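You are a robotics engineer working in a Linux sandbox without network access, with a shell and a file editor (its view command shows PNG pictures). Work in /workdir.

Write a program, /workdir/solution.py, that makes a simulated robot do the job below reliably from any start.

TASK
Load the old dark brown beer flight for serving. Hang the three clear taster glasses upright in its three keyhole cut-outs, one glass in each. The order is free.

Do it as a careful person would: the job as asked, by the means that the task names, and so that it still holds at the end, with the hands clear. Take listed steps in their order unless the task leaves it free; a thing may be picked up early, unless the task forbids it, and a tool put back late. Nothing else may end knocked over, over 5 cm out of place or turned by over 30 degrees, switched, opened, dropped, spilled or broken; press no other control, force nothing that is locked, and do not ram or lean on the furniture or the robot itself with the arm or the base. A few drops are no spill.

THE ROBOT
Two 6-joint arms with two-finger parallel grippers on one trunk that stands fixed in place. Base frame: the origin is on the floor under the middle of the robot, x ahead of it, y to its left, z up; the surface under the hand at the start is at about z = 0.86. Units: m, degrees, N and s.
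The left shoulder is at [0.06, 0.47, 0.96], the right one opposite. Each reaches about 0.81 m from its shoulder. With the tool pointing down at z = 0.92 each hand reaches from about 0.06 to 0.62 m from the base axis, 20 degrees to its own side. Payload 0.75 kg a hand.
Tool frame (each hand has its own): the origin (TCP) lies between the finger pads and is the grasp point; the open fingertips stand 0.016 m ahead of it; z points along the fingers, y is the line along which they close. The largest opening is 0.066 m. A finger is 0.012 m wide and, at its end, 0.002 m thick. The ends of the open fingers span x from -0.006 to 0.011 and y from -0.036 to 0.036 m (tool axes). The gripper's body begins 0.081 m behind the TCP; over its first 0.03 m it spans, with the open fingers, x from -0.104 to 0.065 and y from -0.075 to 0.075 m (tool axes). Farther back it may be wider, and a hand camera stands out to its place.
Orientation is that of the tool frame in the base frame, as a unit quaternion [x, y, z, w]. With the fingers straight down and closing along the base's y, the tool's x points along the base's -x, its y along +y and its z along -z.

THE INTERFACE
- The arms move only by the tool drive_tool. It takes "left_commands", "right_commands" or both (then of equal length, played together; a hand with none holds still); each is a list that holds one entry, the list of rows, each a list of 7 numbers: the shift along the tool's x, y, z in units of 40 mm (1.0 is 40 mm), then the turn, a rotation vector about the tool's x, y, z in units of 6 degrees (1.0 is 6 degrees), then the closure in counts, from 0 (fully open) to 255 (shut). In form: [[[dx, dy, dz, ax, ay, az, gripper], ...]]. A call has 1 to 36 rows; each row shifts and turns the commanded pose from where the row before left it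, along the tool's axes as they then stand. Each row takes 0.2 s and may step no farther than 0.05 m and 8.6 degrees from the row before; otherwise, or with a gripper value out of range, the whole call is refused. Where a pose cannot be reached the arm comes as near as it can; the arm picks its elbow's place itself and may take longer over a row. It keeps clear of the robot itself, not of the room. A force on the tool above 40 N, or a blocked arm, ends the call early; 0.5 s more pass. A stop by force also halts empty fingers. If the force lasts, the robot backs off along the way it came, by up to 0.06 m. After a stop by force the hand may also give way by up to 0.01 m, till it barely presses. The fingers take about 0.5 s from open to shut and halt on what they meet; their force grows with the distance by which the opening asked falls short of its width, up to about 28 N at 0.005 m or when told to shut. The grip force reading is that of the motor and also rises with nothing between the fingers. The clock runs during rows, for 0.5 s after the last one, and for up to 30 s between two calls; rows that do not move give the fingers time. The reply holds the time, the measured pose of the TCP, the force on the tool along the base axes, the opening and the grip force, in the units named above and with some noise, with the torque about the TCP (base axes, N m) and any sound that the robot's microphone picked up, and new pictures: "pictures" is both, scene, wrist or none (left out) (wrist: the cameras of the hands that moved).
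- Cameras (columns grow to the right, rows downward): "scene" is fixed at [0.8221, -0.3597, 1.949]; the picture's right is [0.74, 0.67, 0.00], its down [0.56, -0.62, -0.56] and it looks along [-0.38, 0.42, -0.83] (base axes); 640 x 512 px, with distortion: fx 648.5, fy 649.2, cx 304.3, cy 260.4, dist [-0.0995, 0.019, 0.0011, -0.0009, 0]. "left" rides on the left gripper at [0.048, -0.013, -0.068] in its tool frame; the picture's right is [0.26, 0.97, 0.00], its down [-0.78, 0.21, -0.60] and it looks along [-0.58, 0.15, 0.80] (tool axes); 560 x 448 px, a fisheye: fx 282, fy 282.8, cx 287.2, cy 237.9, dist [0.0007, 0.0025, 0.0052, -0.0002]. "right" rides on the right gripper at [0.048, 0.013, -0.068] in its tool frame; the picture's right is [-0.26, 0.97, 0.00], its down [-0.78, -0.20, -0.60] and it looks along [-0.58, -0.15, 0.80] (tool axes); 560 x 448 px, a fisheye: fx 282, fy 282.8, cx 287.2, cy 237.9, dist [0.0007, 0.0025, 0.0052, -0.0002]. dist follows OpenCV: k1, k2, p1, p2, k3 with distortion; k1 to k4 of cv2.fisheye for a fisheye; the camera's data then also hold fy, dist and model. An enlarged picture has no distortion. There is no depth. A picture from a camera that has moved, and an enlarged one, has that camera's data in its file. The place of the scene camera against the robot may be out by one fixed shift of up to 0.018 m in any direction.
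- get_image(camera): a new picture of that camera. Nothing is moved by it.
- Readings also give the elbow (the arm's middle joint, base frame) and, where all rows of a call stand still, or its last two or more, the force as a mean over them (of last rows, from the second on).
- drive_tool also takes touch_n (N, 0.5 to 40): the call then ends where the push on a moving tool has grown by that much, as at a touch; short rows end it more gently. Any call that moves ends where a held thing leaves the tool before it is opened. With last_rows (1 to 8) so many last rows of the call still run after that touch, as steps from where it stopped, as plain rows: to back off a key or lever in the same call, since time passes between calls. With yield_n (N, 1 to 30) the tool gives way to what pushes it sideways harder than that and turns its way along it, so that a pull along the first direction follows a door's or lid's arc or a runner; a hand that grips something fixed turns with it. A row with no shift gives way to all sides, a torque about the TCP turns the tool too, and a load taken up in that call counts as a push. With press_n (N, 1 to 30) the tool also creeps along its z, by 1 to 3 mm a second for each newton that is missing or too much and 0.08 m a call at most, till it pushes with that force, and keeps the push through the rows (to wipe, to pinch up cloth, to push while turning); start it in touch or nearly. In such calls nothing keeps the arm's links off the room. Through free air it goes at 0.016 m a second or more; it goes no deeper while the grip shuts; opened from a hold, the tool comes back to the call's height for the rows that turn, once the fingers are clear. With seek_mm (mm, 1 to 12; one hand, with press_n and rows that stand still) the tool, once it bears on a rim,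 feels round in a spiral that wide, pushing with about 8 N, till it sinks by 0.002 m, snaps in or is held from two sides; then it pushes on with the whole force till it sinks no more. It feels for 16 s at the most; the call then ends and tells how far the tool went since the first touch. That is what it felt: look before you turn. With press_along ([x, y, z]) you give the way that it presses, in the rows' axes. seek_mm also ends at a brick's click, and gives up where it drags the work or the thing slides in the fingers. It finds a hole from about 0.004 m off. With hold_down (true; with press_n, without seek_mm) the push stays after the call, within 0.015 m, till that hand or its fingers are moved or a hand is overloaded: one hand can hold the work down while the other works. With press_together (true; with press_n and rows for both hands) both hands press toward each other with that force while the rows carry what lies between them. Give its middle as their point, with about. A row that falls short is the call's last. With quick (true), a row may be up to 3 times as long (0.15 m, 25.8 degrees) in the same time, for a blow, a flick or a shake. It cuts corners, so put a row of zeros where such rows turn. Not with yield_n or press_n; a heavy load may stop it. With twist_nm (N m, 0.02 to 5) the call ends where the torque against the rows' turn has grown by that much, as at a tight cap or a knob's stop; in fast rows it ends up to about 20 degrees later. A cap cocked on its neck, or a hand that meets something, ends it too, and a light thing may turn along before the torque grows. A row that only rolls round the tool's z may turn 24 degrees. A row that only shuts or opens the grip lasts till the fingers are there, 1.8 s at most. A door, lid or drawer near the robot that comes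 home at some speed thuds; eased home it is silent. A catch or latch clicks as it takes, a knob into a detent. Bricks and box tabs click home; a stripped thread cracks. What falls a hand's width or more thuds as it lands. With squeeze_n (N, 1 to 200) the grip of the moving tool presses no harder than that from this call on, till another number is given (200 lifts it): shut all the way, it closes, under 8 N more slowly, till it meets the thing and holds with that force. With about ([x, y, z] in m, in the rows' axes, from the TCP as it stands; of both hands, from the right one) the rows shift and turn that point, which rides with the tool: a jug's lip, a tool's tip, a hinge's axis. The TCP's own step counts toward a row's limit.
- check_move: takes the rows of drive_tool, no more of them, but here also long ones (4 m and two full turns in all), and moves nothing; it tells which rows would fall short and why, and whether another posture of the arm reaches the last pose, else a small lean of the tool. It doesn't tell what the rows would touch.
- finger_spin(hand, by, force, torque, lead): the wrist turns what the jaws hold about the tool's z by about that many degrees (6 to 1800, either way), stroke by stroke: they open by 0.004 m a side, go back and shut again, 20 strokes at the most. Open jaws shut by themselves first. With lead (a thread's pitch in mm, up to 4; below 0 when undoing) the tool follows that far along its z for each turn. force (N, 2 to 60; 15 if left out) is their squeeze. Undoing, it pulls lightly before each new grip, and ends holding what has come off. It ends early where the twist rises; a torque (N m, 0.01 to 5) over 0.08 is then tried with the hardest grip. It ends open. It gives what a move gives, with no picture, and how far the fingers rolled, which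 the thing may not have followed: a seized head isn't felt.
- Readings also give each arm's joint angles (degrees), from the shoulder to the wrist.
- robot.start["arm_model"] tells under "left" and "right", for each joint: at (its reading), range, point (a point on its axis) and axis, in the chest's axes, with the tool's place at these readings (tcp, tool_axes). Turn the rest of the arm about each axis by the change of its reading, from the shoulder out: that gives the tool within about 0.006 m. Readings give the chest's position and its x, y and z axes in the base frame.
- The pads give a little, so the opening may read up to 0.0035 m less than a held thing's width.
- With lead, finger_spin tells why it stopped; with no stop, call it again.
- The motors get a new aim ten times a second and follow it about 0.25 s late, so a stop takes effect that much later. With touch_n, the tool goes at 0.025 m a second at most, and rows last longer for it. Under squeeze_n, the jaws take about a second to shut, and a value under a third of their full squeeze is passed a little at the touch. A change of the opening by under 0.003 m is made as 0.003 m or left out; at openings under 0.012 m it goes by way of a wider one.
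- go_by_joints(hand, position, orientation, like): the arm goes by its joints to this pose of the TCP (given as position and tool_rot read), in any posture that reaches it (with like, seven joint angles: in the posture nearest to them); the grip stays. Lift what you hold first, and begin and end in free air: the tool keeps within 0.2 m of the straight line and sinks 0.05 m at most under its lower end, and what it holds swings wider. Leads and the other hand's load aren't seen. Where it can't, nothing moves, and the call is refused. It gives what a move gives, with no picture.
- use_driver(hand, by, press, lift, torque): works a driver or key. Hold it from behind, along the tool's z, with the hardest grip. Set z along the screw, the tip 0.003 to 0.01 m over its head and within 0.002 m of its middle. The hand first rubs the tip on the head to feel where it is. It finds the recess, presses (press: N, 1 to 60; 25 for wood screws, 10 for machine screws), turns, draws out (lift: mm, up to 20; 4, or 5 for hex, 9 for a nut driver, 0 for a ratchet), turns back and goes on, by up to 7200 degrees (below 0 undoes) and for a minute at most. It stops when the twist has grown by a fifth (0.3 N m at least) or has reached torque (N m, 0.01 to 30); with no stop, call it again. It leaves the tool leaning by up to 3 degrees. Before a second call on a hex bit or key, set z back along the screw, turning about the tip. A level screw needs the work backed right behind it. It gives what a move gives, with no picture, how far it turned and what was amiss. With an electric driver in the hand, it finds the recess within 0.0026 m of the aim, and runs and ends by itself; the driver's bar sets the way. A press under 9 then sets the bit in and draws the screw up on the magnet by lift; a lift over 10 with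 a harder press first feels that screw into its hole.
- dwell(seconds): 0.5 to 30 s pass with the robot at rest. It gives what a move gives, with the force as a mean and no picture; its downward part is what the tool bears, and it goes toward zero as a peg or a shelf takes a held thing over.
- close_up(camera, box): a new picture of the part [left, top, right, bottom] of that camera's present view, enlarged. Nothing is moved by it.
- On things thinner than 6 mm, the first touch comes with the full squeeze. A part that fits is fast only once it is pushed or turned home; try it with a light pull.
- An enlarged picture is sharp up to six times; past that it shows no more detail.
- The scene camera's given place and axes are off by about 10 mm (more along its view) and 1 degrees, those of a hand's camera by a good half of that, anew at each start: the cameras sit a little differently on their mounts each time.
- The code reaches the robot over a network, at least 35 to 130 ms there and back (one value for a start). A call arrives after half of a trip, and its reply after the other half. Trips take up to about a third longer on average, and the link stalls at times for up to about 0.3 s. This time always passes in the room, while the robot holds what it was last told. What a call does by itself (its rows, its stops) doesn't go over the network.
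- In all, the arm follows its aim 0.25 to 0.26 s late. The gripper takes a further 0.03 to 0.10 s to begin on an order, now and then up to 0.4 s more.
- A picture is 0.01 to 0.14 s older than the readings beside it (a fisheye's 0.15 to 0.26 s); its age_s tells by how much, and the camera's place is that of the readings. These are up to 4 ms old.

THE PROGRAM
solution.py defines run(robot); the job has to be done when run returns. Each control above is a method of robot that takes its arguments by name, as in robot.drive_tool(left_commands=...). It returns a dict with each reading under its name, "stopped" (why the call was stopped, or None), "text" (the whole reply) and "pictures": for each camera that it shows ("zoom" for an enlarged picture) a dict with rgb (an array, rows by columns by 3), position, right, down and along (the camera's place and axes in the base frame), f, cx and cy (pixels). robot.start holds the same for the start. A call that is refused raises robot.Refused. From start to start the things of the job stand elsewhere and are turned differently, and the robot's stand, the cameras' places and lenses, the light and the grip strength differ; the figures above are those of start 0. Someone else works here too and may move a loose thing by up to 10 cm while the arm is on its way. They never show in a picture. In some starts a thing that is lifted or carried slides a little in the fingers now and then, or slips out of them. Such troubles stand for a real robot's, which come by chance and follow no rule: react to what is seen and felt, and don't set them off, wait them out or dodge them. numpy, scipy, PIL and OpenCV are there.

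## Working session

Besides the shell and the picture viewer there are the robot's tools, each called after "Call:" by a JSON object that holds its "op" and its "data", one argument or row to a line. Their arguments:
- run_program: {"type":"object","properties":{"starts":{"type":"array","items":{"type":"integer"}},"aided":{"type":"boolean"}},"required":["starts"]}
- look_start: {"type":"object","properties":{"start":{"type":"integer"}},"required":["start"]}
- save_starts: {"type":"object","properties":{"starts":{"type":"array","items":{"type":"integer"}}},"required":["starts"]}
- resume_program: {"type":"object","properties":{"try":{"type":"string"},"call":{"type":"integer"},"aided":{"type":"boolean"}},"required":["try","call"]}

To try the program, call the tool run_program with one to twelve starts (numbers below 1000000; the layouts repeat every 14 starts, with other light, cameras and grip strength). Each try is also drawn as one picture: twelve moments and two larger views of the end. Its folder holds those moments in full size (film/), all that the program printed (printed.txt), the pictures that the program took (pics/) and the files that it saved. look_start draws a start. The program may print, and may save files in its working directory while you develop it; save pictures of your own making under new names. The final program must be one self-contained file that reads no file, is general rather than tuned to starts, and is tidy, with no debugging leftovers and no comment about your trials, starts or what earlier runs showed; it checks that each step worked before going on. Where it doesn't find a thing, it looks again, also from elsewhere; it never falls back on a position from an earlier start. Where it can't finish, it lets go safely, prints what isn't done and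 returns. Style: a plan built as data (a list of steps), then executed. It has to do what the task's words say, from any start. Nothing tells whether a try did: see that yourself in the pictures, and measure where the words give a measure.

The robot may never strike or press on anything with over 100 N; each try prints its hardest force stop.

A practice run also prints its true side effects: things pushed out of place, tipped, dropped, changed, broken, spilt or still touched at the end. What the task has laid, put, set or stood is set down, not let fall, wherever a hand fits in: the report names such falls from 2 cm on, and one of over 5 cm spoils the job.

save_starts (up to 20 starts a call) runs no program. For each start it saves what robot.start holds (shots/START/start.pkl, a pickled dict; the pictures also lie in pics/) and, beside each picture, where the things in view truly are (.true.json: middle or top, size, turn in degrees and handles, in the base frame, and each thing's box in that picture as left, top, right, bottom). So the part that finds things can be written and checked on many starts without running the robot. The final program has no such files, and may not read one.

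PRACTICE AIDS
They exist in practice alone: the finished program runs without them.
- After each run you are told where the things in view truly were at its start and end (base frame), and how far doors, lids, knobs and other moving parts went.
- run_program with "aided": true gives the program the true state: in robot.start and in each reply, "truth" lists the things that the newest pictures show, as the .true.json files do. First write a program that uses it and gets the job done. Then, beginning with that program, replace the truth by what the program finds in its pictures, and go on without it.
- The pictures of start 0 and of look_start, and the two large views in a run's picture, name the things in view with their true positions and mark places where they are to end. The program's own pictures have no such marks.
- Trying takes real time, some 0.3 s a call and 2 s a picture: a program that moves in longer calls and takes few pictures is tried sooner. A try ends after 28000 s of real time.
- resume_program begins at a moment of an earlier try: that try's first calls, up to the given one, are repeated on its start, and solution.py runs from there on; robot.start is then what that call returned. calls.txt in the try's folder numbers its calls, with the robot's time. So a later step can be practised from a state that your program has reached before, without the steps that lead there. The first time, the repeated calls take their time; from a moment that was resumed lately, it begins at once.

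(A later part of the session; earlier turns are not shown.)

```bash
cd /workdir && wc -l dev/main.py && cat dev/main.py | sed -n 1,420p
```

```text
951 dev/main.py
"""Hang the three taster glasses in the keyholes of the old dark beer flight.

The scene camera finds the flight and the glasses. From that a list of steps is planned: which arm
takes which glass to which keyhole, and from where. Each glass is gripped from the side under its
rim and lowered into its keyhole, both guided by the hand's camera. A step that fails its check
raises Setback; the hands are then cleared, and the rest is planned from a fresh look.

A pose is a pair (position, rotation matrix) in the base frame.
"""
import contextlib
import functools
import itertools
from collections import namedtuple

import cv2
import numpy as np
from scipy.spatial.transform import Rotation as Rot

rad = np.radians
UP = np.array([0.0, 0.0, 1.0])
LEVEL = np.eye(3)

BENCH = 0.86
BOARD = BENCH + 0.109       # top of the flight
SEAT = -0.0605              # foot of a hung glass, from the top of the flight
GRIP = 0.080                # TCP over the foot of a held glass
SHY = 0.003                 # TCP short of its axis, so that the open fingers have room round it
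CARRY = BENCH + 0.225       # TCP height at which a held glass clears the standing ones
REACH = 0.597               # shoulder to wrist, a little short of a straight elbow
SQUEEZE = 20
UPRIGHT = rad(6.0)          # a hung glass that leans more is seated anew
ROUNDS = 12

Step = namedtuple('Step', 'action arm place heading pitch', defaults=(None,) * 4)
Fit = namedtuple('Fit', 'score p R')


class Setback(Exception):
    """A step did not go as planned."""


# ---------------------------------------------------------------------------------- geometry

def norm(v):
    return np.sqrt((v * v).sum(-1))


def unit(v):
    return v / (norm(v)[..., None] + 1e-9)


def ring(angle):
    return np.stack([np.cos(angle), np.sin(angle), 0 * angle], -1)


def turn(vector):
    return Rot.from_rotvec(vector).as_matrix()


def between(a, b):
    """The rotation vector that takes direction a to direction b."""
    axis = np.cross(a, b)
    return unit(axis) * np.arctan2(norm(axis), a @ b)


def azimuth(v):
    return np.arctan2(v[..., 1], v[..., 0])


def lean(R):
    return norm(between(R[:, 2], UP))


def tool_axes(heading, pitch):
    """Fingers along the heading, pitched down, closing level, with the camera below them."""
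    z = np.cos(pitch)[..., None] * ring(heading) - np.sin(pitch)[..., None] * UP
    y = np.broadcast_to(ring(heading + np.pi / 2), z.shape)
    return np.stack([np.cross(y, z), y, z], -1)


def stance(point, heading, pitch, back=0.0, z=None):
    """The tool pose that faces a point from some way back, at its height or at z."""
    p = point - np.asarray(back)[..., None] * ring(heading)
    if z is not None:
        p[..., 2] = z
    return p, tool_axes(heading, pitch)


# ------------------------------------------------------------------------------------ vision

class View:
    """A picture with its camera. Glass is bright and old wood dark in green; fine lines are bright in grain."""

    def __init__(self, picture, shift):
        self.picture = picture
        self.eye = picture['position'] + shift
        self.axes = Rot.from_matrix(np.array([picture[k] for k in ('right', 'down', 'along')]).T).as_matrix()
        self.size = np.array(picture['rgb'].shape[1::-1])
        red, green, blue = np.moveaxis(picture['rgb'].astype(np.float32), -1, 0)
        light = (red + green + blue) / 3 + 25
        grain = abs(cv2.Laplacian(cv2.GaussianBlur(np.log(light), (0, 0), 0.6), cv2.CV_32F))
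        self.layers = {'green': (green - (red + blue) / 2) / light, 'light': np.log(light),
                       'grain': np.log(cv2.GaussianBlur(grain, (0, 0), 1) + 0.01)}

    def project(self, q):
        c = self.picture
        k = [float(v) for v in c.get('dist', np.zeros(5))]
        x, y, z = np.moveaxis(q, -1, 0)
        if c.get('model') == 'fisheye':
            r = np.hypot(x, y) + 1e-9
            t = np.arctan2(r, z)
            s = t * t
            gain = t / r * (1 + s * (k[0] + s * (k[1] + s * (k[2] + s * k[3]))))
            x, y = x * gain, y * gain
        else:
            x, y = x / np.maximum(z, 0.01), y / np.maximum(z, 0.01)
            s = x * x + y * y
            gain = 1 + s * (k[0] + s * (k[1] + s * k[4]))
            x, y = (x * gain + 2 * k[2] * x * y + k[3] * (s + 2 * x * x),
                    y * gain + 2 * k[3] * x * y + k[2] * (s + 2 * y * y))
        return x * c['f'] + c['cx'], y * c.get('fy', c['f']) + c['cy']

    def pixels(self, points):
        return np.stack(self.project((points - self.eye) @ self.axes), -1)

    def score(self, shape, p, R, gap):
        """For each pose, how well the shape's outline parts bright from dark, gap pixels each way."""
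        eye = np.einsum('nij,ni->nj', R, self.eye - p)[:, None].astype(np.float32)
        to_camera = (R.transpose(0, 2, 1) @ self.axes).astype(np.float32)
        votes = []
        for layer, contrast, *probes in shape.probes(eye, gap / self.picture['f']):
            if (layer, gap) not in self.layers:
                self.layers[layer, gap] = cv2.GaussianBlur(self.layers[layer], (0, 0), 0.6 * gap)
            bright, dark = (cv2.remap(self.layers[layer, gap], *self.project(np.float32(x - eye) @ to_camera),
                                      cv2.INTER_LINEAR, borderValue=np.nan) for x in probes)
            votes.append(np.tanh((bright - dark) / contrast))
        return np.nan_to_num(np.concatenate(votes, 1)).mean(1)

    def doubt(self, p, shift, sway=0.0, slide=0.0, spin=0.0):
        """Standard errors of a pose at p: the camera shifts and sways, the thing slides and spins."""
        rows = [np.r_[np.cross(e, p - self.eye), e] * rad(sway) for e in np.eye(3)]
        own = np.r_[np.hypot(shift, slide), np.hypot(shift, slide), shift, 0, 0, rad(spin)]
        return np.linalg.qr(np.r_[rows, np.diag(own)])[1]

    def fit(self, shape, p, R, doubt, gap=2, taken=()):
        """The best pose near (p, R) and off the taken places, from several runs of differential evolution."""
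        rng, fits = np.random.default_rng(0), []
        for spread, coarse in ((1, 1.5), (2, 1.5), (2, 1.5), (2, 2.5)):
            x = rng.normal(size=(2000, len(doubt)))
            for blur in np.repeat(np.geomspace(coarse * gap, gap, 3), 8).tolist():
                twist = spread * x @ doubt
                ps, Rs = p + twist[:, :3], turn(twist[:, 3:]) @ R
                score = self.score(shape, ps, Rs, blur) - sum(norm((ps - other)[:, :2]) < 0.03 for other in taken)
                order = np.argsort(0.004 * (x * x).sum(1) - score)[:36]
                a, b, c = x[rng.choice(order, size=(3, 280))]
                x = np.r_[x[order], a + 0.6 * (b - c) + 0.005 * rng.normal(size=a.shape)]
            fits.append(Fit(score[order[0]], ps[order[0]], Rs[order[0]]))
        return max(fits, key=lambda fit: fit.score)

    def swivel(self, rotation, about):
        self.eye, self.axes = about + rotation @ (self.eye - about), rotation @ self.axes

    def in_line(self, a, b):
        """Whether two points cover each other in this picture, to within the radius of a glass."""
        return norm(np.cross(unit(a - self.eye), b - self.eye)) < 0.028

    def scan(self, shape, z, step, yaws, count):
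        """The most promising places of a shape anywhere on a level plane."""
        grid = np.meshgrid(np.arange(0.18, 0.85, step), np.arange(-0.6, 0.6, step), yaws)
        x, y, yaw = (a.ravel() for a in grid)
        p = np.c_[x, y, np.full(len(x), z)]
        pixels = self.pixels(p)
        shown = ((pixels > 0) & (pixels < self.size)).all(1)
        p, R = p[shown], turn(yaw[shown, None] * UP)
        gap = max(2, round(0.8 * step * self.picture['f'] / np.percentile(norm(p - self.eye), 20)))
        score = np.concatenate([self.score(shape, p[i:i + 2000], R[i:i + 2000], gap) for i in range(0, len(p), 2000)])
        for _ in range(count):
            best = score.argmax()
            yield p[best], R[best]
            score[norm(p - p[best]) < 0.05] = -1


def across(points, tangent, outward, eye):
    """The direction in which an outline is left, as seen from the eye."""
    normal = unit(np.cross(tangent, points - eye))
    return normal * np.sign((normal * outward).sum(-1, keepdims=True))


class Glass:
    """A tapered glass with its origin at its foot. It shows its rim, its wall and its thick base."""
    RADIUS, HEIGHT = 0.033, 0.105
    RIM, RIM_Z, BEAD = 0.0319, 0.1038, 0.002
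    INSIDE, OUTSIDE, TAPER = 0.019, 0.021, 0.118
    BASE, BASE_Z = 0.0199, 0.0081

    def graze(self, eye, radius):
        return np.arccos(np.clip((radius + self.TAPER * eye[..., 2]) / norm(eye[..., :2]), -1, 1))

    def wall(self, eye, radius, heights):
        """Points up both sides of the wall as the eye sees it, and the way out from them."""
        up, height = np.float32(UP), np.float32(np.tile(heights, 2))[:, None]
        side = ring(azimuth(eye) + self.graze(eye, radius) * np.repeat(np.float32([-1, 1]), len(heights)))
        wall = (radius + self.TAPER * height) * side + height * up
        return wall, across(wall, self.TAPER * side + up, side, eye)

    def probes(self, eye, gap):
        up = np.float32(UP)
        angle = np.linspace(0, 2 * np.pi, 20, endpoint=False, dtype=np.float32)
        out = ring(azimuth(eye) + angle)
        along = np.cross(up, out)
        rim = self.RIM * out + self.RIM_Z * up
        off_rim = across(rim, along, out, eye)
        wall, off_wall = self.wall(eye, self.INSIDE, np.linspace(0.015, 0.095, 8))
        far = np.float32(np.cos(angle) < np.cos(self.graze(eye, self.INSIDE)))[..., None]
        base = self.BASE * out + self.BASE_Z * far * up
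        off_base = across(base, along, out, eye)
        d = gap * norm(eye - 0.05 * up)[..., None]
        yield ('green', 0.015, np.concatenate([rim, rim, wall - d * off_wall, base - d * off_base], 1),
               np.concatenate([rim + (d + self.BEAD) * off_rim, rim - (d + self.BEAD) * off_rim,
                               wall + d * off_wall, base + d * off_base], 1))


class NearGlass(Glass):
    """From close by, the outside of the wall also shows as a fine line."""

    def probes(self, eye, gap):
        yield from super().probes(eye, gap)
        wall, off = self.wall(eye, self.OUTSIDE, np.linspace(0.008, 0.09, 12))
        off = 2 * gap * norm(wall - eye)[..., None] * off
        yield 'grain', 0.6, np.concatenate([wall, wall], 1), np.concatenate([wall + off, wall - off], 1)


class Flight:
    """The board with its origin on top of the middle keyhole and its slots open toward -x."""
    FRONT, BACK, HALF, THICK, FILLET = -0.049, 0.111, 0.150, 0.020, 0.003
    HOLES, HOLE, SLOT, NECK = (0.09, 0.0, -0.09), 0.029, 0.025, -0.017
    BOLTS, HEAD = ((-0.027, -0.133), (-0.025, 0.135), (0.091, 0.133), (0.089, -0.125)), 0.0105

    def __init__(self):
        cuts = [self.HALF] + [y + s * self.SLOT for y in self.HOLES for s in (1, -1)] + [-self.HALF]
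        edges = [((self.BACK, -self.HALF), (self.BACK, self.HALF), (1, 0), 12)]
        edges += [((self.FRONT, a), (self.FRONT, b), (-1, 0), 4) for a, b in zip(cuts[::2], cuts[1::2])]
        for s in (1, -1):
            edges += [((self.FRONT, s * self.HALF), (self.BACK, s * self.HALF), (0, s), 10)]
            edges += [((self.FRONT, y + s * self.SLOT), (self.NECK, y + s * self.SLOT), (0, -s), 3) for y in self.HOLES]
        outline = [([*p, 0], [*out, 0]) for a, b, out, n in edges for p in np.linspace(a, b, 2 * n + 1)[1::2]]
        outline += [(self.HOLE * o + (0, y, 0), -o) for y in self.HOLES for o in ring(rad(np.linspace(-100, 100, 8)))]
        heads = [(self.HEAD * o + (*bolt, 0.001), o) for bolt in self.BOLTS for o in ring(np.arange(6) * np.pi / 3)]
        self.outline, self.out = np.float32(outline).transpose(1, 0, 2)
        self.heads, self.head_out = np.float32(heads).transpose(1, 0, 2)

    def probes(self, eye, gap):
        up = np.float32(UP)
        facing = np.float32(((eye - self.outline) * self.out).sum(-1, keepdims=True) > 0)
        edge = self.outline - self.FILLET * (self.out + up) - facing * (self.THICK - 2 * self.FILLET) * up
        off_edge = across(edge, np.cross(up, self.out), self.out, eye)
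        off_head = across(self.heads, np.cross(up, self.head_out), self.head_out, eye)
        d = gap * norm(edge - eye)[..., None]
        e = np.minimum(gap * norm(self.heads - eye)[..., None], 0.004)
        yield ('green', 0.03, np.concatenate([edge + (self.FILLET + d) * off_edge, self.heads - e * off_head], 1),
               np.concatenate([edge + (self.FILLET - d) * off_edge, self.heads + e * off_head], 1))


class Fingers:
    """The outline of the open fingertips in the tool frame."""
    CORNERS = np.array([[14.3, 44.8, -10], [9.0, 33.3, 16.5], [-1.1, 32.9, 15.7], [-11.7, 35.7, -15]]) / 1000

    def __init__(self):
        edges = [(s, a * (1, s, 1), b * (1, s, 1), n) for s in (1, -1)
                 for a, b, n in zip(self.CORNERS, self.CORNERS[1:], (8, 5, 8))]
        outline = [(p, s * unit(a - b)) for s, a, b, n in edges for p in np.linspace(a, b, 2 * n + 1)[1::2]]
        self.outline, self.along = np.float32(outline).transpose(1, 0, 2)

    def probes(self, eye, gap):
        off = gap * np.cross(self.along, self.outline - eye)
        off *= (gap * norm(self.outline - eye) / norm(off))[..., None]
        yield 'light', 0.5, self.outline + off, self.outline - off


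GLASS, NEAR_GLASS, FLIGHT, FINGERS = Glass(), NearGlass(), Flight(), Fingers()
# How a hung glass may lie: it shifts a little, and rocks about the top of the board.
IN_KEYHOLE = np.r_[0.0025 * np.eye(6)[:3], [rad(3.5) * np.r_[np.cross(e, SEAT * UP), e] for e in LEVEL[:2]]]


# -------------------------------------------------------------------------------------- arms

class Arm:
    """One arm. Its joints trail their command by friction, so paths are sent with that lag added."""

    def __init__(self, job, side):
        self.job, self.side = job, side
        self.inward = -1 if side == 'left' else 1
        model = job.state['arm_model'][side]
        shoulder, elbow, wrist = np.array(model['point'])[1::2]
        self.shoulder = shoulder + job.state['chest position']
        self.upper, self.fore, self.hand = norm(np.array([elbow - shoulder, wrist - elbow, model['tcp'] - wrist]))
        self.aim = None                     # the commanded joint angles, once they are known
        self.closure = 0
        self.extra_lag = np.zeros((2, 6))
        self.mount = np.zeros(3)            # true less given place of the camera, in tool axes
        self.twist = LEVEL                  # turns the hand from how it is read to how it truly lies
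        self.load = None                    # foot and axis of the held glass, in the tool frame
        self.bench = BENCH                  # height of the bench as this hand last saw it

    def pose(self):
        state = self.job.state
        return np.array(state[self.side + '_position']), self.twist @ Rot.from_quat(state[self.side + '_tool_rot']).as_matrix()

    def glass(self):
        """Foot and axis of the held glass."""
        p, R = self.pose()
        return p + R @ self.load[0], R @ self.load[1]

    def view(self):
        picture = self.job.robot.get_image(camera=self.side)['pictures'][self.side]
        p, R = self.pose()
        view = View(picture, self.twist.T @ R @ self.mount)
        view.swivel(self.twist, p)
        return view

    def correct(self, view, fit, rotation):
        """Put this much of how a thing seems turned down to the hand's reading. Returns the fit without it."""
        p = self.pose()[0]
        self.twist = rotation @ self.twist
        view.swivel(rotation, p)
        return Fit(fit.score, p + rotation @ (fit.p - p), rotation @ fit.R)

    def bearing(self, p):
        return azimuth(p - self.shoulder)

    def wrist(self, pose):
        return pose[0] - self.hand * pose[1][..., 2] @ self.twist - self.shoulder

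    def joints(self, pose):
        """Bearing and rise of the upper arm, bend of the elbow and the three wrist angles."""
        w = self.wrist(pose)
        bend = np.arccos(np.clip((norm(w) ** 2 - self.upper ** 2 - self.fore ** 2) / (2 * self.upper * self.fore), -1, 1))
        rise = (np.arctan2(w[..., 2], norm(w[..., :2]))
                + np.arctan2(self.fore * np.sin(bend), self.upper + self.fore * np.cos(bend)))
        M = np.swapaxes(tool_axes(azimuth(w), bend - rise), -1, -2) @ self.twist.T @ pose[1]
        return np.stack([azimuth(w), rise, bend, azimuth(M[..., 2]), np.arccos(np.clip(M[..., 2, 2], -1, 1)),
                         np.arctan2(M[..., 2, 1], -M[..., 2, 0])], -1)

    def place(self, q):
        """The pose that is read at these joint angles."""
        fore = tool_axes(q[0], q[2] - q[1])
        R = fore @ Rot.from_euler('ZYZ', q[3:]).as_matrix()
        elbow = self.shoulder + self.upper * tool_axes(q[0], -q[1])[:, 2]
        return elbow + self.fore * fore[:, 2] + self.hand * R[:, 2], R

    def lag(self, q):
        """How far each joint trails when it goes up and when it goes down."""
        lever = self.upper * np.cos(q[1]) + self.fore * np.cos(q[2] - q[1])
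        load = 0.3 * (self.load is not None)
        return rad([[0.15, 5.2 * lever + load, 0.1, 0.3, 0.2, 0.2],
                    [-0.15, load - 0.1, -0.85, -0.3, -0.3, -0.2]]) + self.extra_lag

    def send(self, path, **options):
        """Command these joint angles, one a row. Returns whether the arm could take them all."""
        for part in (path[i:i + 36] for i in range(0, len(path), 36)):
            poses = [self.place(q) for q in [self.aim] + part]
            rows = [[*(p1 - p) @ R / 0.04, *Rot.from_matrix(R.T @ R1).as_rotvec(degrees=True) / 6, self.closure]
                    for (p, R), (p1, R1) in zip(poses, poses[1:])]
            reply = self.job.command('drive_tool', **{self.side + '_commands': [np.array(rows).tolist()]}, **options)
            self.aim = None if reply['stopped'] or 'out of reach' in reply['text'] else part[-1]
            if reply['stopped']:
                raise Setback(f"the {self.side} arm was stopped: {reply['stopped']}")
            if self.aim is None:
                return False
        return True

    def leap(self, pose):
        """Go by the joints. This also tells what the commanded pose is."""
        self.job.command('go_by_joints', hand=self.side, position=pose[0].tolist(),
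                         orientation=Rot.from_matrix(self.twist.T @ pose[1]).as_quat().tolist(),
                         like=self.job.state[self.side + '_joint angles'])
        self.aim = self.joints(pose)

    def follow(self, path, step, learn):
        """Drive through the joint angles, in rows no longer than step. In free air, learn from the miss."""
        if self.aim is None:
            self.leap(self.pose())
        here = self.joints(self.pose())
        lag, way, rows = self.aim - here, np.zeros(6), []
        for a, b in zip([here] + path, path):
            (p, R), (p1, R1) = self.place(a), self.place(b)
            count = max(norm(p1 - p) / step, Rot.from_matrix(R.T @ R1).magnitude() / 0.09, abs(b - a).max() / 0.14)
            moving = abs(b - a) > rad(0.03)
            way = np.where(moving, np.sign(b - a), way)
            before, lag = lag, np.where(moving, np.where(b > a, *self.lag(b)), lag)
            if abs(lag - before).max() > rad(0.4):
                rows.append(a + before + 0.85 * (lag - before))
            rows += list(np.linspace(a, b, int(count) + 2)[1:] + lag)
        taken = self.send(rows + rows[-1:])
        if norm(self.pose()[0] - self.place(path[-1])[0]) > 0.025:
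            self.aim = None
            raise Setback(f'the {self.side} arm fell short')
        if learn and taken:
            surprise = rows[-1] - self.joints(self.pose()) - self.lag(path[-1])
            went = np.array([way > 0, way < 0]) & (np.arange(6) < 3)
            self.extra_lag = np.clip(self.extra_lag + 0.7 * went * surprise, -rad(0.7), rad(0.7))

    def move(self, *goals, step=0.025, within=None, free=True):
        """Straight lines through the goals; then, if asked, settle to within so much of the last."""
        path, (p, R) = [], self.pose()
        for p1, R1 in goals:
            if norm(self.wrist((p1, R1))) > REACH + 0.006:
                raise Setback(f'the {self.side} arm cannot reach that far')
            start, end = turn(-self.bearing(p) * UP) @ R, turn(-self.bearing(p1) * UP) @ R1
            spin = Rot.from_matrix(start.T @ end).as_rotvec()
            for t in np.linspace(0, 1, int(max(1.1 * norm(p1 - p) / step, norm(spin) / 0.07)) + 2)[1:]:
                point = p + t * (p1 - p)
                path.append(self.joints((point, turn(self.bearing(point) * UP) @ start @ turn(t * spin))))
            p, R = p1, R1
        self.follow(path, step, free)
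        for _ in range(5 if within else 0):
            q, miss = self.joints(self.pose()), p - self.pose()[0]
            if norm(miss * (1, 1, 0.5)) < within or (not free and norm(miss) > 0.008):
                break
            slope = np.array([self.place(q + 1e-4 * e)[0] - self.place(q)[0] for e in np.eye(6)[:3]]) / 1e-4
```

```bash
cd /workdir && sed -n 420,1000p dev/main.py
```

```text
            slope = np.array([self.place(q + 1e-4 * e)[0] - self.place(q)[0] for e in np.eye(6)[:3]]) / 1e-4
            change = np.linalg.solve(slope.T, miss)
            change[abs(change) * norm(slope * (1, 1, 0.5)) < 0.55 * within] = 0
            self.follow([q + np.r_[change, 0, 0, 0]], step, free)

    def carry_to(self, goal):
        """A long move at height. Where the wrist would pass its singularity, the hand dips over it."""
        here = self.pose()
        if self.joints(here)[3] * self.joints(goal)[3] < 0:
            middle = (here[0] + goal[0]) / 2
            self.move(stance(middle, self.bearing(middle), rad(50)))
        self.move(goal)

    def jaws(self, closure):
        if self.aim is None:
            self.leap(self.pose())
        self.closure = closure
        self.send([self.aim] * 4, squeeze_n=SQUEEZE)
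        return self.job.state[self.side + '_width']

    def facing(self, point, heading, pitch, back, z=None):
        """A stance, pitched less where the arm would not reach it otherwise."""
        poses = [stance(point, heading, pitch - flatter, back, z) for flatter in rad(np.arange(0, 40, 2))]
        return next((pose for pose in poses if norm(self.wrist(pose)) < REACH), poses[0])

    def post(self, distance, inward, pitch, heading=None):
        """A pose high over the bench, given from the shoulder."""
        bearing = self.inward * rad(inward)
        return stance(self.shoulder + distance * ring(bearing), bearing if heading is None else heading,
                      rad(pitch), z=BENCH + 0.24)

    def travel(self, goal):
        """A long move with empty fingers. To or from the rest, it leads close past the shoulder."""
        resting = any(self.inward * self.bearing(p) < -rad(60) for p, _ in (self.pose(), goal))
        self.move(*[self.post(0.27, 10, 70)] * resting, goal, step=0.035)

    def park(self):
        """Rest out to the side, where the arm hides nothing from the scene camera."""
        rest = self.post(0.27, -80, 70)
        if norm(self.pose()[0] - rest[0]) > 0.03:
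            self.travel(rest)


# ---------------------------------------------------------------------------------- planning

class Planner:
    """Chooses arms, order, headings and pitch so that the hand reaches and touches nothing else."""
    SWINGS = rad(np.arange(-87, 88, 6))
    PITCHES = (30, 25, 20, 15)
    # The hand as balls in the tool frame: centre and radius.
    BALLS = np.array([(x, s * y, z, r) for s in (1, -1) for x, y, z, r in (
        (4, 35, 11, 5), (3, 37, -8, 7), (8, 41, -28, 9), (15, 45, -55, 11), (18, 60, -96, 17),
        (18, 30, -96, 17), (46, 12, -85, 22), (0, 0, -130, 40), (0, 0, -180, 40))]) / 1000

    def __init__(self, job):
        self.job = job
        self.glasses = [tuple(p) for p in job.standing]
        self.holes = [i for i in range(3) if i not in job.filled]
        self.access = functools.cache(self.access)

    def clearance(self, pose, feet, hung):
        """The least gap between the hand and the glasses or the board. A hung glass has the fingers just over that."""
        balls = pose[0][:, None] + self.BALLS[:, :3] @ pose[1].transpose(0, 2, 1)
        gaps = [np.stack([norm(balls[..., :2] - foot[:2]) - GLASS.RADIUS, balls[..., 2] - foot[2] - GLASS.HEIGHT], -1)
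                for foot in feet]
        x, y, z = np.moveaxis((balls - self.job.flight[0]) @ self.job.flight[1], -1, 0)
        z = z - 0.004 + hung * (self.BALLS[:, 2] > -0.06)
        gaps.append(np.stack([np.maximum(FLIGHT.FRONT - x, x - FLIGHT.BACK), abs(y) - FLIGHT.HALF, z], -1))
        return np.min([norm(np.maximum(gap, 0)) - self.BALLS[:, 3] for gap in gaps], (0, 2))

    def access(self, arm, pitch, foot, feet):
        """Cost and heading of the best way to a glass at foot, with other glasses at feet."""
        foot, pitch, job = np.array(foot), rad(pitch), self.job
        heading = arm.bearing(foot) + self.SWINGS
        hung = foot[2] > BENCH + 0.02
        grip = foot + GRIP * UP
        if hung:
            low = [stance(grip, heading, pitch, back) for back in (0, 0.02, 0.04)]
            high = [stance(grip, heading, pitch, z=BOARD + GRIP + 0.012),
                    stance(grip - 0.12 * job.flight[1][:, 0], heading, pitch, z=CARRY)]
        else:
            gate = job.gate(foot, heading)
            low = [stance(grip, heading, pitch, t * gate) for t in np.linspace(0, 1, 5)]
            high = [stance(grip, heading, pitch, gate, z) for z in (BENCH + 0.15, CARRY)]
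        clear = np.min([self.clearance(pose, np.array(feet), hung) for pose in low], 0)
        stretch = np.array([norm(arm.wrist(pose)) for pose in low + high])
        q = np.degrees([arm.joints(pose) for pose in low + high])
        crook = q[..., 4].min(0)
        wanted, square = (0.02, 0.3) if hung else (0.04, np.clip(job.depth(foot) / 0.1 + 0.8, 0, 1.5))
        cost = ((4 * np.maximum(1 - clear / wanted, 0)) ** 2 + (np.maximum(stretch.max(0) - 0.57, 0) / 0.007) ** 2
                + (np.maximum(22 - crook, 0) / 4) ** 2 + (self.SWINGS / rad(25)) ** 2 + 0.3 * (self.SWINGS * arm.inward > 0)
                + square * ((heading - azimuth(job.flight[1][:, 0])) / rad(12)) ** 2)
        for failed in job.failures:
            if failed.arm is arm and norm(failed.place - foot) < 0.03:
                cost += 3 + 4 * np.exp(-((heading - failed.heading) / rad(12)) ** 2)
        able = ((clear > 0.002) & (stretch.max(0) < REACH) & (stretch.min(0) > 0.15) & (crook > 11)
                & (q[..., 4].max(0) < 100) & (abs(q[..., [3, 5]]).max((0, 2)) < 160) & (np.ptp(q[..., 3], axis=0) < 170))
        cost = np.where(able, cost, np.inf)
        return cost.min(), heading[cost.argmin()]

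    def transfer(self, source, target, feet, hole=None):
        """The cheapest way for one arm to take a glass to a keyhole or to a place on the bench."""
        options = []
        for arm, pitch in itertools.product(self.job.arms, self.PITCHES):
            (first, take), (second, give) = (self.access(arm, pitch, foot, feet) for foot in (source, target))
            action, place = ('stand', np.array(target)) if hole is None else ('hang', hole)
            steps = [Step('fetch', arm, np.array(source), take, rad(pitch)),
                     Step(action, arm, place, give, rad(pitch)), Step('park', arm)]
            options.append((first + second + (30 - pitch) / 3, steps))
        return min(options, key=lambda option: option[0])

    def free_spots(self, feet):
        p, R = self.job.flight
        spots = [p + R @ (x, y, BENCH - BOARD) for x in (-0.15, -0.2) for y in np.arange(-0.24, 0.19, 0.06)]
        return [tuple(spot) for spot in spots if all(norm(spot - foot) > 0.11 for foot in feet)]

    def deliver(self, glass, hole, feet):
        """One glass into one keyhole: at one go, or else by way of a free spot on the bench."""
        seat = tuple(self.job.seat(hole))
        options = [self.transfer(glass, seat, feet, hole)]
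        for spot in self.free_spots(feet) if options[0][0] > 25 else []:
            (first, bring), (second, hang) = self.transfer(glass, spot, feet), self.transfer(spot, seat, feet, hole)
            options.append((first + second + 25, bring + hang))
        return min(options, key=lambda option: option[0])

    def checks(self):
        """The steps that look at each glass once all three hang."""
        seats = [tuple(self.job.seat(hole)) for hole in range(3)]
        ways = [self.transfer(seat, seat, tuple(sorted(set(seats) - {seat})), hole)[1] for hole, seat in enumerate(seats)]
        return [step for _, hang, park in ways for step in (hang._replace(action='check'), park)]

    def plan(self):
        """The steps for as many glasses as can be hung, and the final checks if that is all of them."""
        if not self.holes:
            return self.checks()
        for count in range(min(len(self.glasses), len(self.holes)), 0, -1):
            options = []
            for glasses, holes in itertools.product(*(itertools.permutations(x, count) for x in (self.glasses, self.holes))):
                feet = set(self.glasses) | {tuple(self.job.seat(hole)) for hole in self.job.filled}
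                total, steps = 0, []
                for glass, hole in zip(glasses, holes):
                    feet.remove(glass)
                    cost, more = self.deliver(glass, hole, tuple(sorted(feet)))
                    total, steps = total + cost, steps + more + [Step('confirm')]
                    feet.add(tuple(self.job.seat(hole)))
                options.append((total, steps))
            total, steps = min(options, key=lambda option: option[0])
            if total < np.inf:
                return steps + (self.checks() if count == len(self.holes) else [])
        raise Setback('no glass was found that an arm can bring to a free keyhole')


# --------------------------------------------------------------------------------------- job

class Job:
    def __init__(self, robot):
        self.robot, self.state = robot, robot.start
        self.arms = [Arm(self, side) for side in ('left', 'right')]
        self.scene_shift = None     # true less given place of the scene camera
        self.flight = None
        self.standing = []          # feet of the glasses on the bench
        self.filled = set()         # keyholes with a glass
        self.tried = set()          # keyholes that may have got one
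        self.failures = []          # steps that went wrong, to be done another way next time

    def command(self, control, **arguments):
        try:
            self.state = getattr(self.robot, control)(**arguments)
        except self.robot.Refused as refusal:
            raise Setback(f'{control} was refused: {refusal}')
        return self.state

    def seat(self, hole, flight=None, z=SEAT):
        p, R = flight or self.flight
        return p + R @ (0, FLIGHT.HOLES[hole], z)

    def depth(self, p):
        """How far a point lies behind the flight's front edge."""
        return (p - self.flight[0]) @ self.flight[1][:, 0] - FLIGHT.FRONT

    def gate(self, foot, heading):
        """How far before a glass the hand comes down. Among the things at the back it stays low."""
        slope = np.maximum(ring(heading) @ self.flight[1][:, 0], 0.5)
        return np.maximum(0.075, (self.depth(foot) + 0.14) / slope)

    def note_flight(self, fit):
        self.flight = np.r_[fit.p[:2], BOARD], turn(azimuth(fit.R[:, 0]) * UP)

    # Looking

    def scene(self, round_point=None, view=None):
        """A scene picture, or a close-up round a point of the given one."""
        shift = np.zeros(3) if self.scene_shift is None else self.scene_shift
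        if round_point is None:
            return View(self.robot.get_image(camera='scene')['pictures']['scene'], shift)
        half = np.array([1.25, 1]) * 0.09 * view.picture['f'] / norm(round_point - view.eye)
        middle = np.clip(view.pixels(round_point), half, view.size - half)
        box = np.r_[middle - half, middle + half].round().astype(int).tolist()
        return View(self.robot.close_up(camera='scene', box=box)['pictures']['zoom'], shift)

    def views(self):
        """The scene picture first, then pictures from the hands at other places."""
        yield self.scene()
        for arm in self.arms:
            for post in ((0.34, 30, 70), (0.42, 65, 70)):
                arm.travel(arm.post(*post, heading=0.0))
                view = arm.view()
                if self.flight:
                    with contextlib.suppress(Setback):
                        self.see_flight(arm, view, self.flight, 0.015, 0.25)
                arm.park()
                yield view

    def find_flight(self, view):
        fits = [view.fit(FLIGHT, p, R, view.doubt(p, 0.006, 0.4, 0.004, 2.5))
                for p, R in view.scan(FLIGHT, BOARD, 0.012, rad(np.arange(-40, 41, 10)), 3)]
        best = max(fits, key=lambda fit: fit.score)
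        return best if best.score > 0.5 else None

    def find_glasses(self, view, found):
        """Add the standing glasses of this view to those already found."""
        def known(p):
            return any(norm((p - foot)[:2]) < 0.045 or view.in_line(p + 0.05 * UP, foot + 0.05 * UP)
                       for foot in found + [self.seat(hole) for hole in self.filled])

        for p, R in view.scan(GLASS, BENCH, 0.005, [0.0], 8):
            if len(found) + len(self.filled) >= 3 or known(p):
                continue
            close = view if view.picture.get('model') == 'fisheye' else self.scene(p + 0.05 * UP, view)
            fit = close.fit(GLASS, p, R, close.doubt(p, 0.006, 0.35), 3)
            p = np.r_[fit.p[:2], BENCH]
            if fit.score > 0.45 and abs(fit.p[2] - BENCH) < 0.025 and not known(p):
                found.append(p)

    def hangs(self, view, hole):
        """Whether a close-up of this scene picture shows a glass in the keyhole."""
        seat = self.seat(hole)
        fit = self.scene(seat + 0.06 * UP, view).fit(GLASS, seat, LEVEL, IN_KEYHOLE, 3)
        return fit.score > 0.47 and norm(fit.p - SEAT * fit.R[:, 2] - self.seat(hole, z=0)) < 0.015

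    def survey(self):
        """Find the flight, the glasses that hang in it and those that are still to be hung."""
        flight, found = None, []
        for view in self.views():
            if not flight:
                flight = self.find_flight(view)
                if flight:
                    self.note_flight(flight)
                if flight and view.picture.get('model') != 'fisheye':
                    self.filled |= {hole for hole in self.tried - self.filled if self.hangs(view, hole)}
            self.find_glasses(view, found)
            if flight and len(found) + len(self.filled) >= 3:
                break
        if not flight:
            raise Setback('the old flight was not found')
        self.standing = found

    def calibrate(self):
        """Place each hand's camera by its fingertips, and the scene camera by the hands' view of the flight."""
        for arm in self.arms:
            arm.leap(arm.post(0.27, 10, 70))
            arm.park()
        rough, shifts = self.find_flight(self.scene()), []
        if rough:
            self.note_flight(rough)
        for arm in self.arms:
            for post in ((0.41, 58, 88), (0.47, 55, 88), (0.45, 70, 80)):
                arm.travel(arm.post(*post, heading=rad(10) * arm.inward))
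                p, R = arm.pose()
                tips = arm.view().fit(FINGERS, p, R, 0.005 * np.eye(6)[:3], 1.5)
                if tips.score > 0.65:
                    arm.mount = arm.mount + (p - tips.p) @ R
                    break
            else:
                raise Setback(f'the {arm.side} camera does not show its fingertips')
            if rough:
                with contextlib.suppress(Setback):
                    seen, _ = self.see_flight(arm, arm.view(), self.flight, 0.02, 0.25)
                    shifts.append(np.r_[seen[:2], BOARD] - rough.p)
            arm.park()
        self.scene_shift = np.mean(shifts, 0) if shifts else np.zeros(3)

    def see_glass(self, arm, foot, R, slide, limit):
        view = arm.view()
        on_bench = foot[2] < BENCH + 0.025
        others = [other for other in self.standing if norm((other - foot)[:2]) > 0.05]
        fit = view.fit(NEAR_GLASS, foot, LEVEL if on_bench else R, view.doubt(foot, 0.004, 2.5, slide), taken=others)
        if fit.score < 0.32 or norm((fit.p - foot)[:2]) > limit or lean(fit.R) > rad(15 if on_bench else 25):
            raise Setback('the glass is not where it was')
        return arm.correct(view, fit, turn(0.5 * on_bench * between(fit.R[:, 2], UP)))

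    def see_load(self, arm):
        """Measure how the glass lies in the fingers. Returns the picture."""
        view, (p, R), (foot, axis) = arm.view(), arm.pose(), arm.glass()
        doubt = np.r_[[np.r_[np.cross(e, foot - p), e] * rad(s) for e, s in zip(R.T, (2.5, 6, 2.5))], 0.004 * np.eye(6)[:3]]
        fit = view.fit(NEAR_GLASS, foot, turn(between(UP, axis)), doubt)
        seen = np.array([fit.p - p, fit.R[:, 2]]) @ R
        gripped = arm.closure and self.state[arm.side + '_width'] > 0.04
        if fit.score > 0.25 and norm(np.cross(*seen)) < 0.025:
            same = norm(seen[0] - arm.load[0]) < 0.003 and norm(seen[1] - arm.load[1]) < 0.05
            arm.load = (seen + arm.load) / 2 if same else seen
        elif not gripped:
            arm.load = None
            raise Setback('the glass is no longer in the fingers')
        return view

    def check_load(self, arm, pitch):
        """Make sure that the glass is still held well. Returns the picture."""
        view = self.see_load(arm)
        foot, axis = arm.load
        if abs(GRIP + 0.002 + foot @ axis) > 0.012 or norm(between(tool_axes(0.0, pitch) @ axis, UP)) > rad(13):
            raise Setback('the glass has slid in the fingers')
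        return view

    def see_flight(self, arm, view, flight, slide, need):
        """Where the hand sees the flight. It is level and its angle is known, which tells how the hand is turned."""
        p, R = flight
        fit = view.fit(FLIGHT, p, R, view.doubt(p, slide / 2, 180 * slide, slide, 50 * slide))
        if fit.score > need:
            fit = arm.correct(view, fit, R @ fit.R.T)
        if fit.score <= need or norm(fit.p - p) > 0.03 + 3 * slide:
            raise Setback('the flight is not where it was')
        return fit.p, R

    # Steps

    def perform(self, steps):
        for step in steps:
            try:
                getattr(self, step.action)(step)
            except Setback:
                if step.heading is not None:
                    self.failures.append(step._replace(place=self.seat(step.place)) if np.isscalar(step.place) else step)
                raise

    def confirm(self, step):
        before = [self.flight[0]] + self.standing
        self.survey()
        after = [self.flight[0]] + self.standing
        if len(before) != len(after) or any(min(norm(p - np.array(before))) > 0.025 for p in after):
            raise Setback('something has been moved')

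    def park(self, step):
        step.arm.park()

    def take(self, step, fit, stages):
        """Close in on a glass, with a look at each stage, and grip it."""
        arm, heading, pitch = step.arm, step.heading, step.pitch
        for back, height, slope in stages:
            arm.move(arm.facing(fit.p + height * fit.R[:, 2], heading, slope, back), step=0.012,
                     within=0.001 if back < 0.04 else 0.004)
            fit = self.see_glass(arm, fit.p, fit.R, 0.002, 0.025)
        for tries in range(4):
            grip = stance(fit.p + GRIP * fit.R[:, 2], heading, pitch, SHY)
            if norm((grip[0] - arm.pose()[0]) * (1, 1, 0.6)) < 0.002:
                break
            arm.move(grip, step=0.005, within=0.001 if tries else None)
            fit = self.see_glass(arm, fit.p, fit.R, 0.0, 0.015)
        p, R = arm.pose()
        arm.load = np.array([fit.p - p, fit.R[:, 2]]) @ R
        if not 0.05 < arm.jaws(255) < 0.0655:
            raise Setback('the fingers did not close on the glass')
        self.see_load(arm)

    def fetch(self, step):
        _, arm, foot, heading, pitch = step
        gate = self.gate(foot, heading)
        arm.travel(arm.facing(foot, heading, rad(58), gate, BENCH + 0.2))
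        fit = self.see_glass(arm, foot, LEVEL, 0.012, 0.045)
        stages = [(gate, 0.16, rad(48)), (gate, 0.13, pitch + rad(5)), (gate, 0.1, pitch), (gate - 0.01, GRIP, pitch)]
        self.take(step, fit, stages + [(back, GRIP, pitch) for back in (0.11, 0.065, 0.03) if back < gate - 0.025])
        self.standing = [other for other in self.standing if norm(other - foot) > 0.04]
        p, arm.bench = arm.pose()[0], arm.glass()[0][2]
        for back, z in ((0, p[2] + 0.012), (gate - 0.075, p[2] + 0.025), (gate, CARRY)):
            arm.move(arm.facing(p, heading, pitch, back, z), step=0.015 if z == CARRY else 0.008)
            self.check_load(arm, pitch)

    def holding(self, step, foot):
        """The tool pose that has the held glass upright with its foot at this point."""
        arm = step.arm
        for flatter in rad(np.arange(0, 7, 0.5)):
            R = tool_axes(step.heading, step.pitch)
            R = turn(between(R @ arm.load[1], UP)) @ R @ turn([0, -flatter, 0])
            pose = foot - R @ arm.load[0], R
            if norm(arm.wrist(pose)) < REACH:
                break
        return pose

    def over(self, step, flight, back, z):
        """The tool pose that has the foot of the glass this far before its keyhole and over the board."""
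        return self.holding(step, self.seat(step.place, flight, z) - back * flight[1][:, 0])

    def off_seat(self, step, flight):
        return step.arm.glass()[0] - self.seat(step.place, flight)

    def hang(self, step):
        arm, flight = step.arm, self.flight
        arm.carry_to(self.over(step, flight, 0.14, CARRY - GRIP - BOARD))
        self.check_load(arm, step.pitch)
        fit = self.find_flight(self.scene())
        if fit and norm((fit.p - flight[0])[:2]) > 0.02:
            self.note_flight(fit)
            raise Setback('the flight has been moved')
        for back, z, slide in ((0.12, 0.02, 0.01), (0.085, 0.016, 0.003)):
            arm.move(self.over(step, flight, back, z), step=0.012, within=0.004)
            flight = self.see_flight(arm, self.check_load(arm, step.pitch), flight, slide, 0.15)
        arm.move(self.over(step, flight, 0.02, 0.013), step=0.01)
        for _ in range(3):
            arm.move(self.over(step, flight, 0, 0.008), step=0.006, within=0.001)
            flight = self.see_flight(arm, self.check_load(arm, step.pitch), flight, 0.0012, 0.05)
            if norm(self.off_seat(step, flight)[:2]) < 0.002:
                break
        self.lower(step, flight)

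    def lower(self, step, flight):
        """Lower the glass in its keyhole until it, or the fingertips, all but touch; then let go."""
        arm = step.arm
        self.tried.add(step.place)
        self.filled.discard(step.place)
        arm.move(self.over(step, flight, 0, -0.03), step=0.006, within=0.0015, free=False)
        for _ in range(3):
            self.see_load(arm)
            z, foot = max(SEAT + 0.002, 0.019 + arm.load[0] @ arm.load[1]), self.off_seat(step, flight)[2] + SEAT
            if not z + 0.003 < foot < -0.02:
                break
            arm.move(self.over(step, flight, 0, z), step=0.004, free=False)
        miss = self.off_seat(step, flight)
        if miss[2] > 0.016 or norm(miss[:2]) > 0.012:
            raise Setback('the glass did not go down into its keyhole')
        self.let_go(arm)
        self.filled.add(step.place)

    def check(self, step):
        """Look at a hung glass from above. If it leans, take it again and seat it anew."""
        _, arm, hole, heading, pitch = step
        for last in (False, False, True):
            arm.travel(arm.facing(self.seat(hole), heading, rad(52), 0.17, CARRY))
            view = arm.view()
            flight = self.see_flight(arm, view, self.flight, 0.012, 0.3)
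            seat = self.seat(hole, flight)
            fit = view.fit(NEAR_GLASS, seat, flight[1], IN_KEYHOLE)
            if fit.score < 0.38:
                self.filled.discard(hole)
                self.tried.discard(hole)
                raise Setback('the glass is not seen in its keyhole')
            if lean(fit.R) < UPRIGHT or last:
                break
            self.take(step, fit, [(0.1, GRIP + 0.03, pitch), (0.06, GRIP + 0.008, pitch), (0.03, GRIP + 0.002, pitch)])
            foot, axis = arm.glass()
            self.lower(step, (flight[0] + foot - SEAT * axis - self.seat(hole, flight, 0), flight[1]))

    def stand(self, step):
        arm = step.arm
        spot = np.r_[step.place[:2], arm.bench]
        if arm.glass()[0][2] > BENCH + 0.05:
            arm.carry_to(self.holding(step, spot + (CARRY - GRIP - BENCH) * UP))
            self.see_load(arm)
            arm.move(self.holding(step, spot + 0.06 * UP), step=0.012)
        for height in (0.012, -0.004):
            self.see_load(arm)
            arm.move(self.holding(step, spot + height * UP), step=0.012 if height > 0 else 0.004, free=height > 0)
        self.let_go(arm)
        self.standing.append(step.place)

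    def let_go(self, arm):
        """Open, centre the fingers on a narrow part of the glass, draw them out, and rise."""
        arm.jaws(0)
        self.see_load(arm)
        (p, R), (foot, axis) = arm.pose(), arm.glass()
        height, back = (p - foot) @ axis, -ring(azimuth(R[:, 2]))
        middle = foot + (GRIP if height > GRIP + 0.004 else height) * axis
        middle += (p - middle) @ back * back
        if norm(middle - p) > 0.001:
            arm.move((middle, R), step=0.004, within=0.001, free=False)
        arm.move((middle + 0.015 * back + 0.001 * UP, R), (middle + 0.045 * back + 0.004 * UP, R), step=0.005, free=False)
        self.see_glass(arm, foot, turn(between(UP, axis)), 0.004, 0.025)
        arm.load = None
        self.rise(arm)

    def rise(self, arm):
        p, R = arm.pose()
        heading = azimuth(R[:, 2])
        out = p - (self.gate(p, heading) - 0.075) * ring(heading)
        top = np.r_[(out - 0.03 * ring(heading))[:2], CARRY]
        if p[2] < BOARD:
            arm.move((out, R), (top, R), step=0.015)
        elif p[2] < CARRY - 0.02:
            arm.move((np.r_[(p - 0.06 * ring(heading))[:2], CARRY], R), step=0.015)

    def put_down(self, arm):
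        """Stand the held glass on the bench: right below if it is still low, or else on a free spot."""
        (p, R), (foot, _) = arm.pose(), arm.glass()
        if foot[2] < BENCH + 0.03:
            return self.stand(Step('stand', arm, np.r_[foot[:2], BENCH], azimuth(R[:, 2]), rad(30)))
        arm.move((p + max(BOARD + 0.03 - foot[2], 0) * UP, R), step=0.01)
        arm.move((arm.pose()[0] - max(self.depth(foot) + 0.09, 0) * self.flight[1][:, 0], R), step=0.015)
        planner, feet = Planner(self), tuple(map(tuple, self.standing))
        _, heading, spot = min((*planner.access(arm, 30, spot, feet), spot) for spot in planner.free_spots(feet))
        self.stand(Step('stand', arm, np.array(spot), heading, rad(30)))

    def clear_hands(self):
        """After a setback: stand a held glass on the bench, and take both arms out of the way."""
        for arm in self.arms:
            if arm.load is not None:
                self.see_load(arm)
                if not arm.closure:
                    arm.jaws(255)
                self.put_down(arm)
            elif self.flight:
                if arm.closure:
                    arm.jaws(0)
                self.rise(arm)
            arm.park()


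def run(robot):
    job = Job(robot)
    for attempt in range(ROUNDS + 3):
        try:
            if job.scene_shift is None:
                job.calibrate()
            job.clear_hands()
            if attempt >= ROUNDS:
                break
            job.survey()
            job.perform(Planner(job).plan())
            if len(job.filled) == 3:
                print('Done: a glass hangs in each of the three keyholes.')
                return
        except Setback as setback:
            print(f'Looking again, because {setback}.')
    print(f'Not done: {3 - len(job.filled)} of the three keyholes got no glass.')
```

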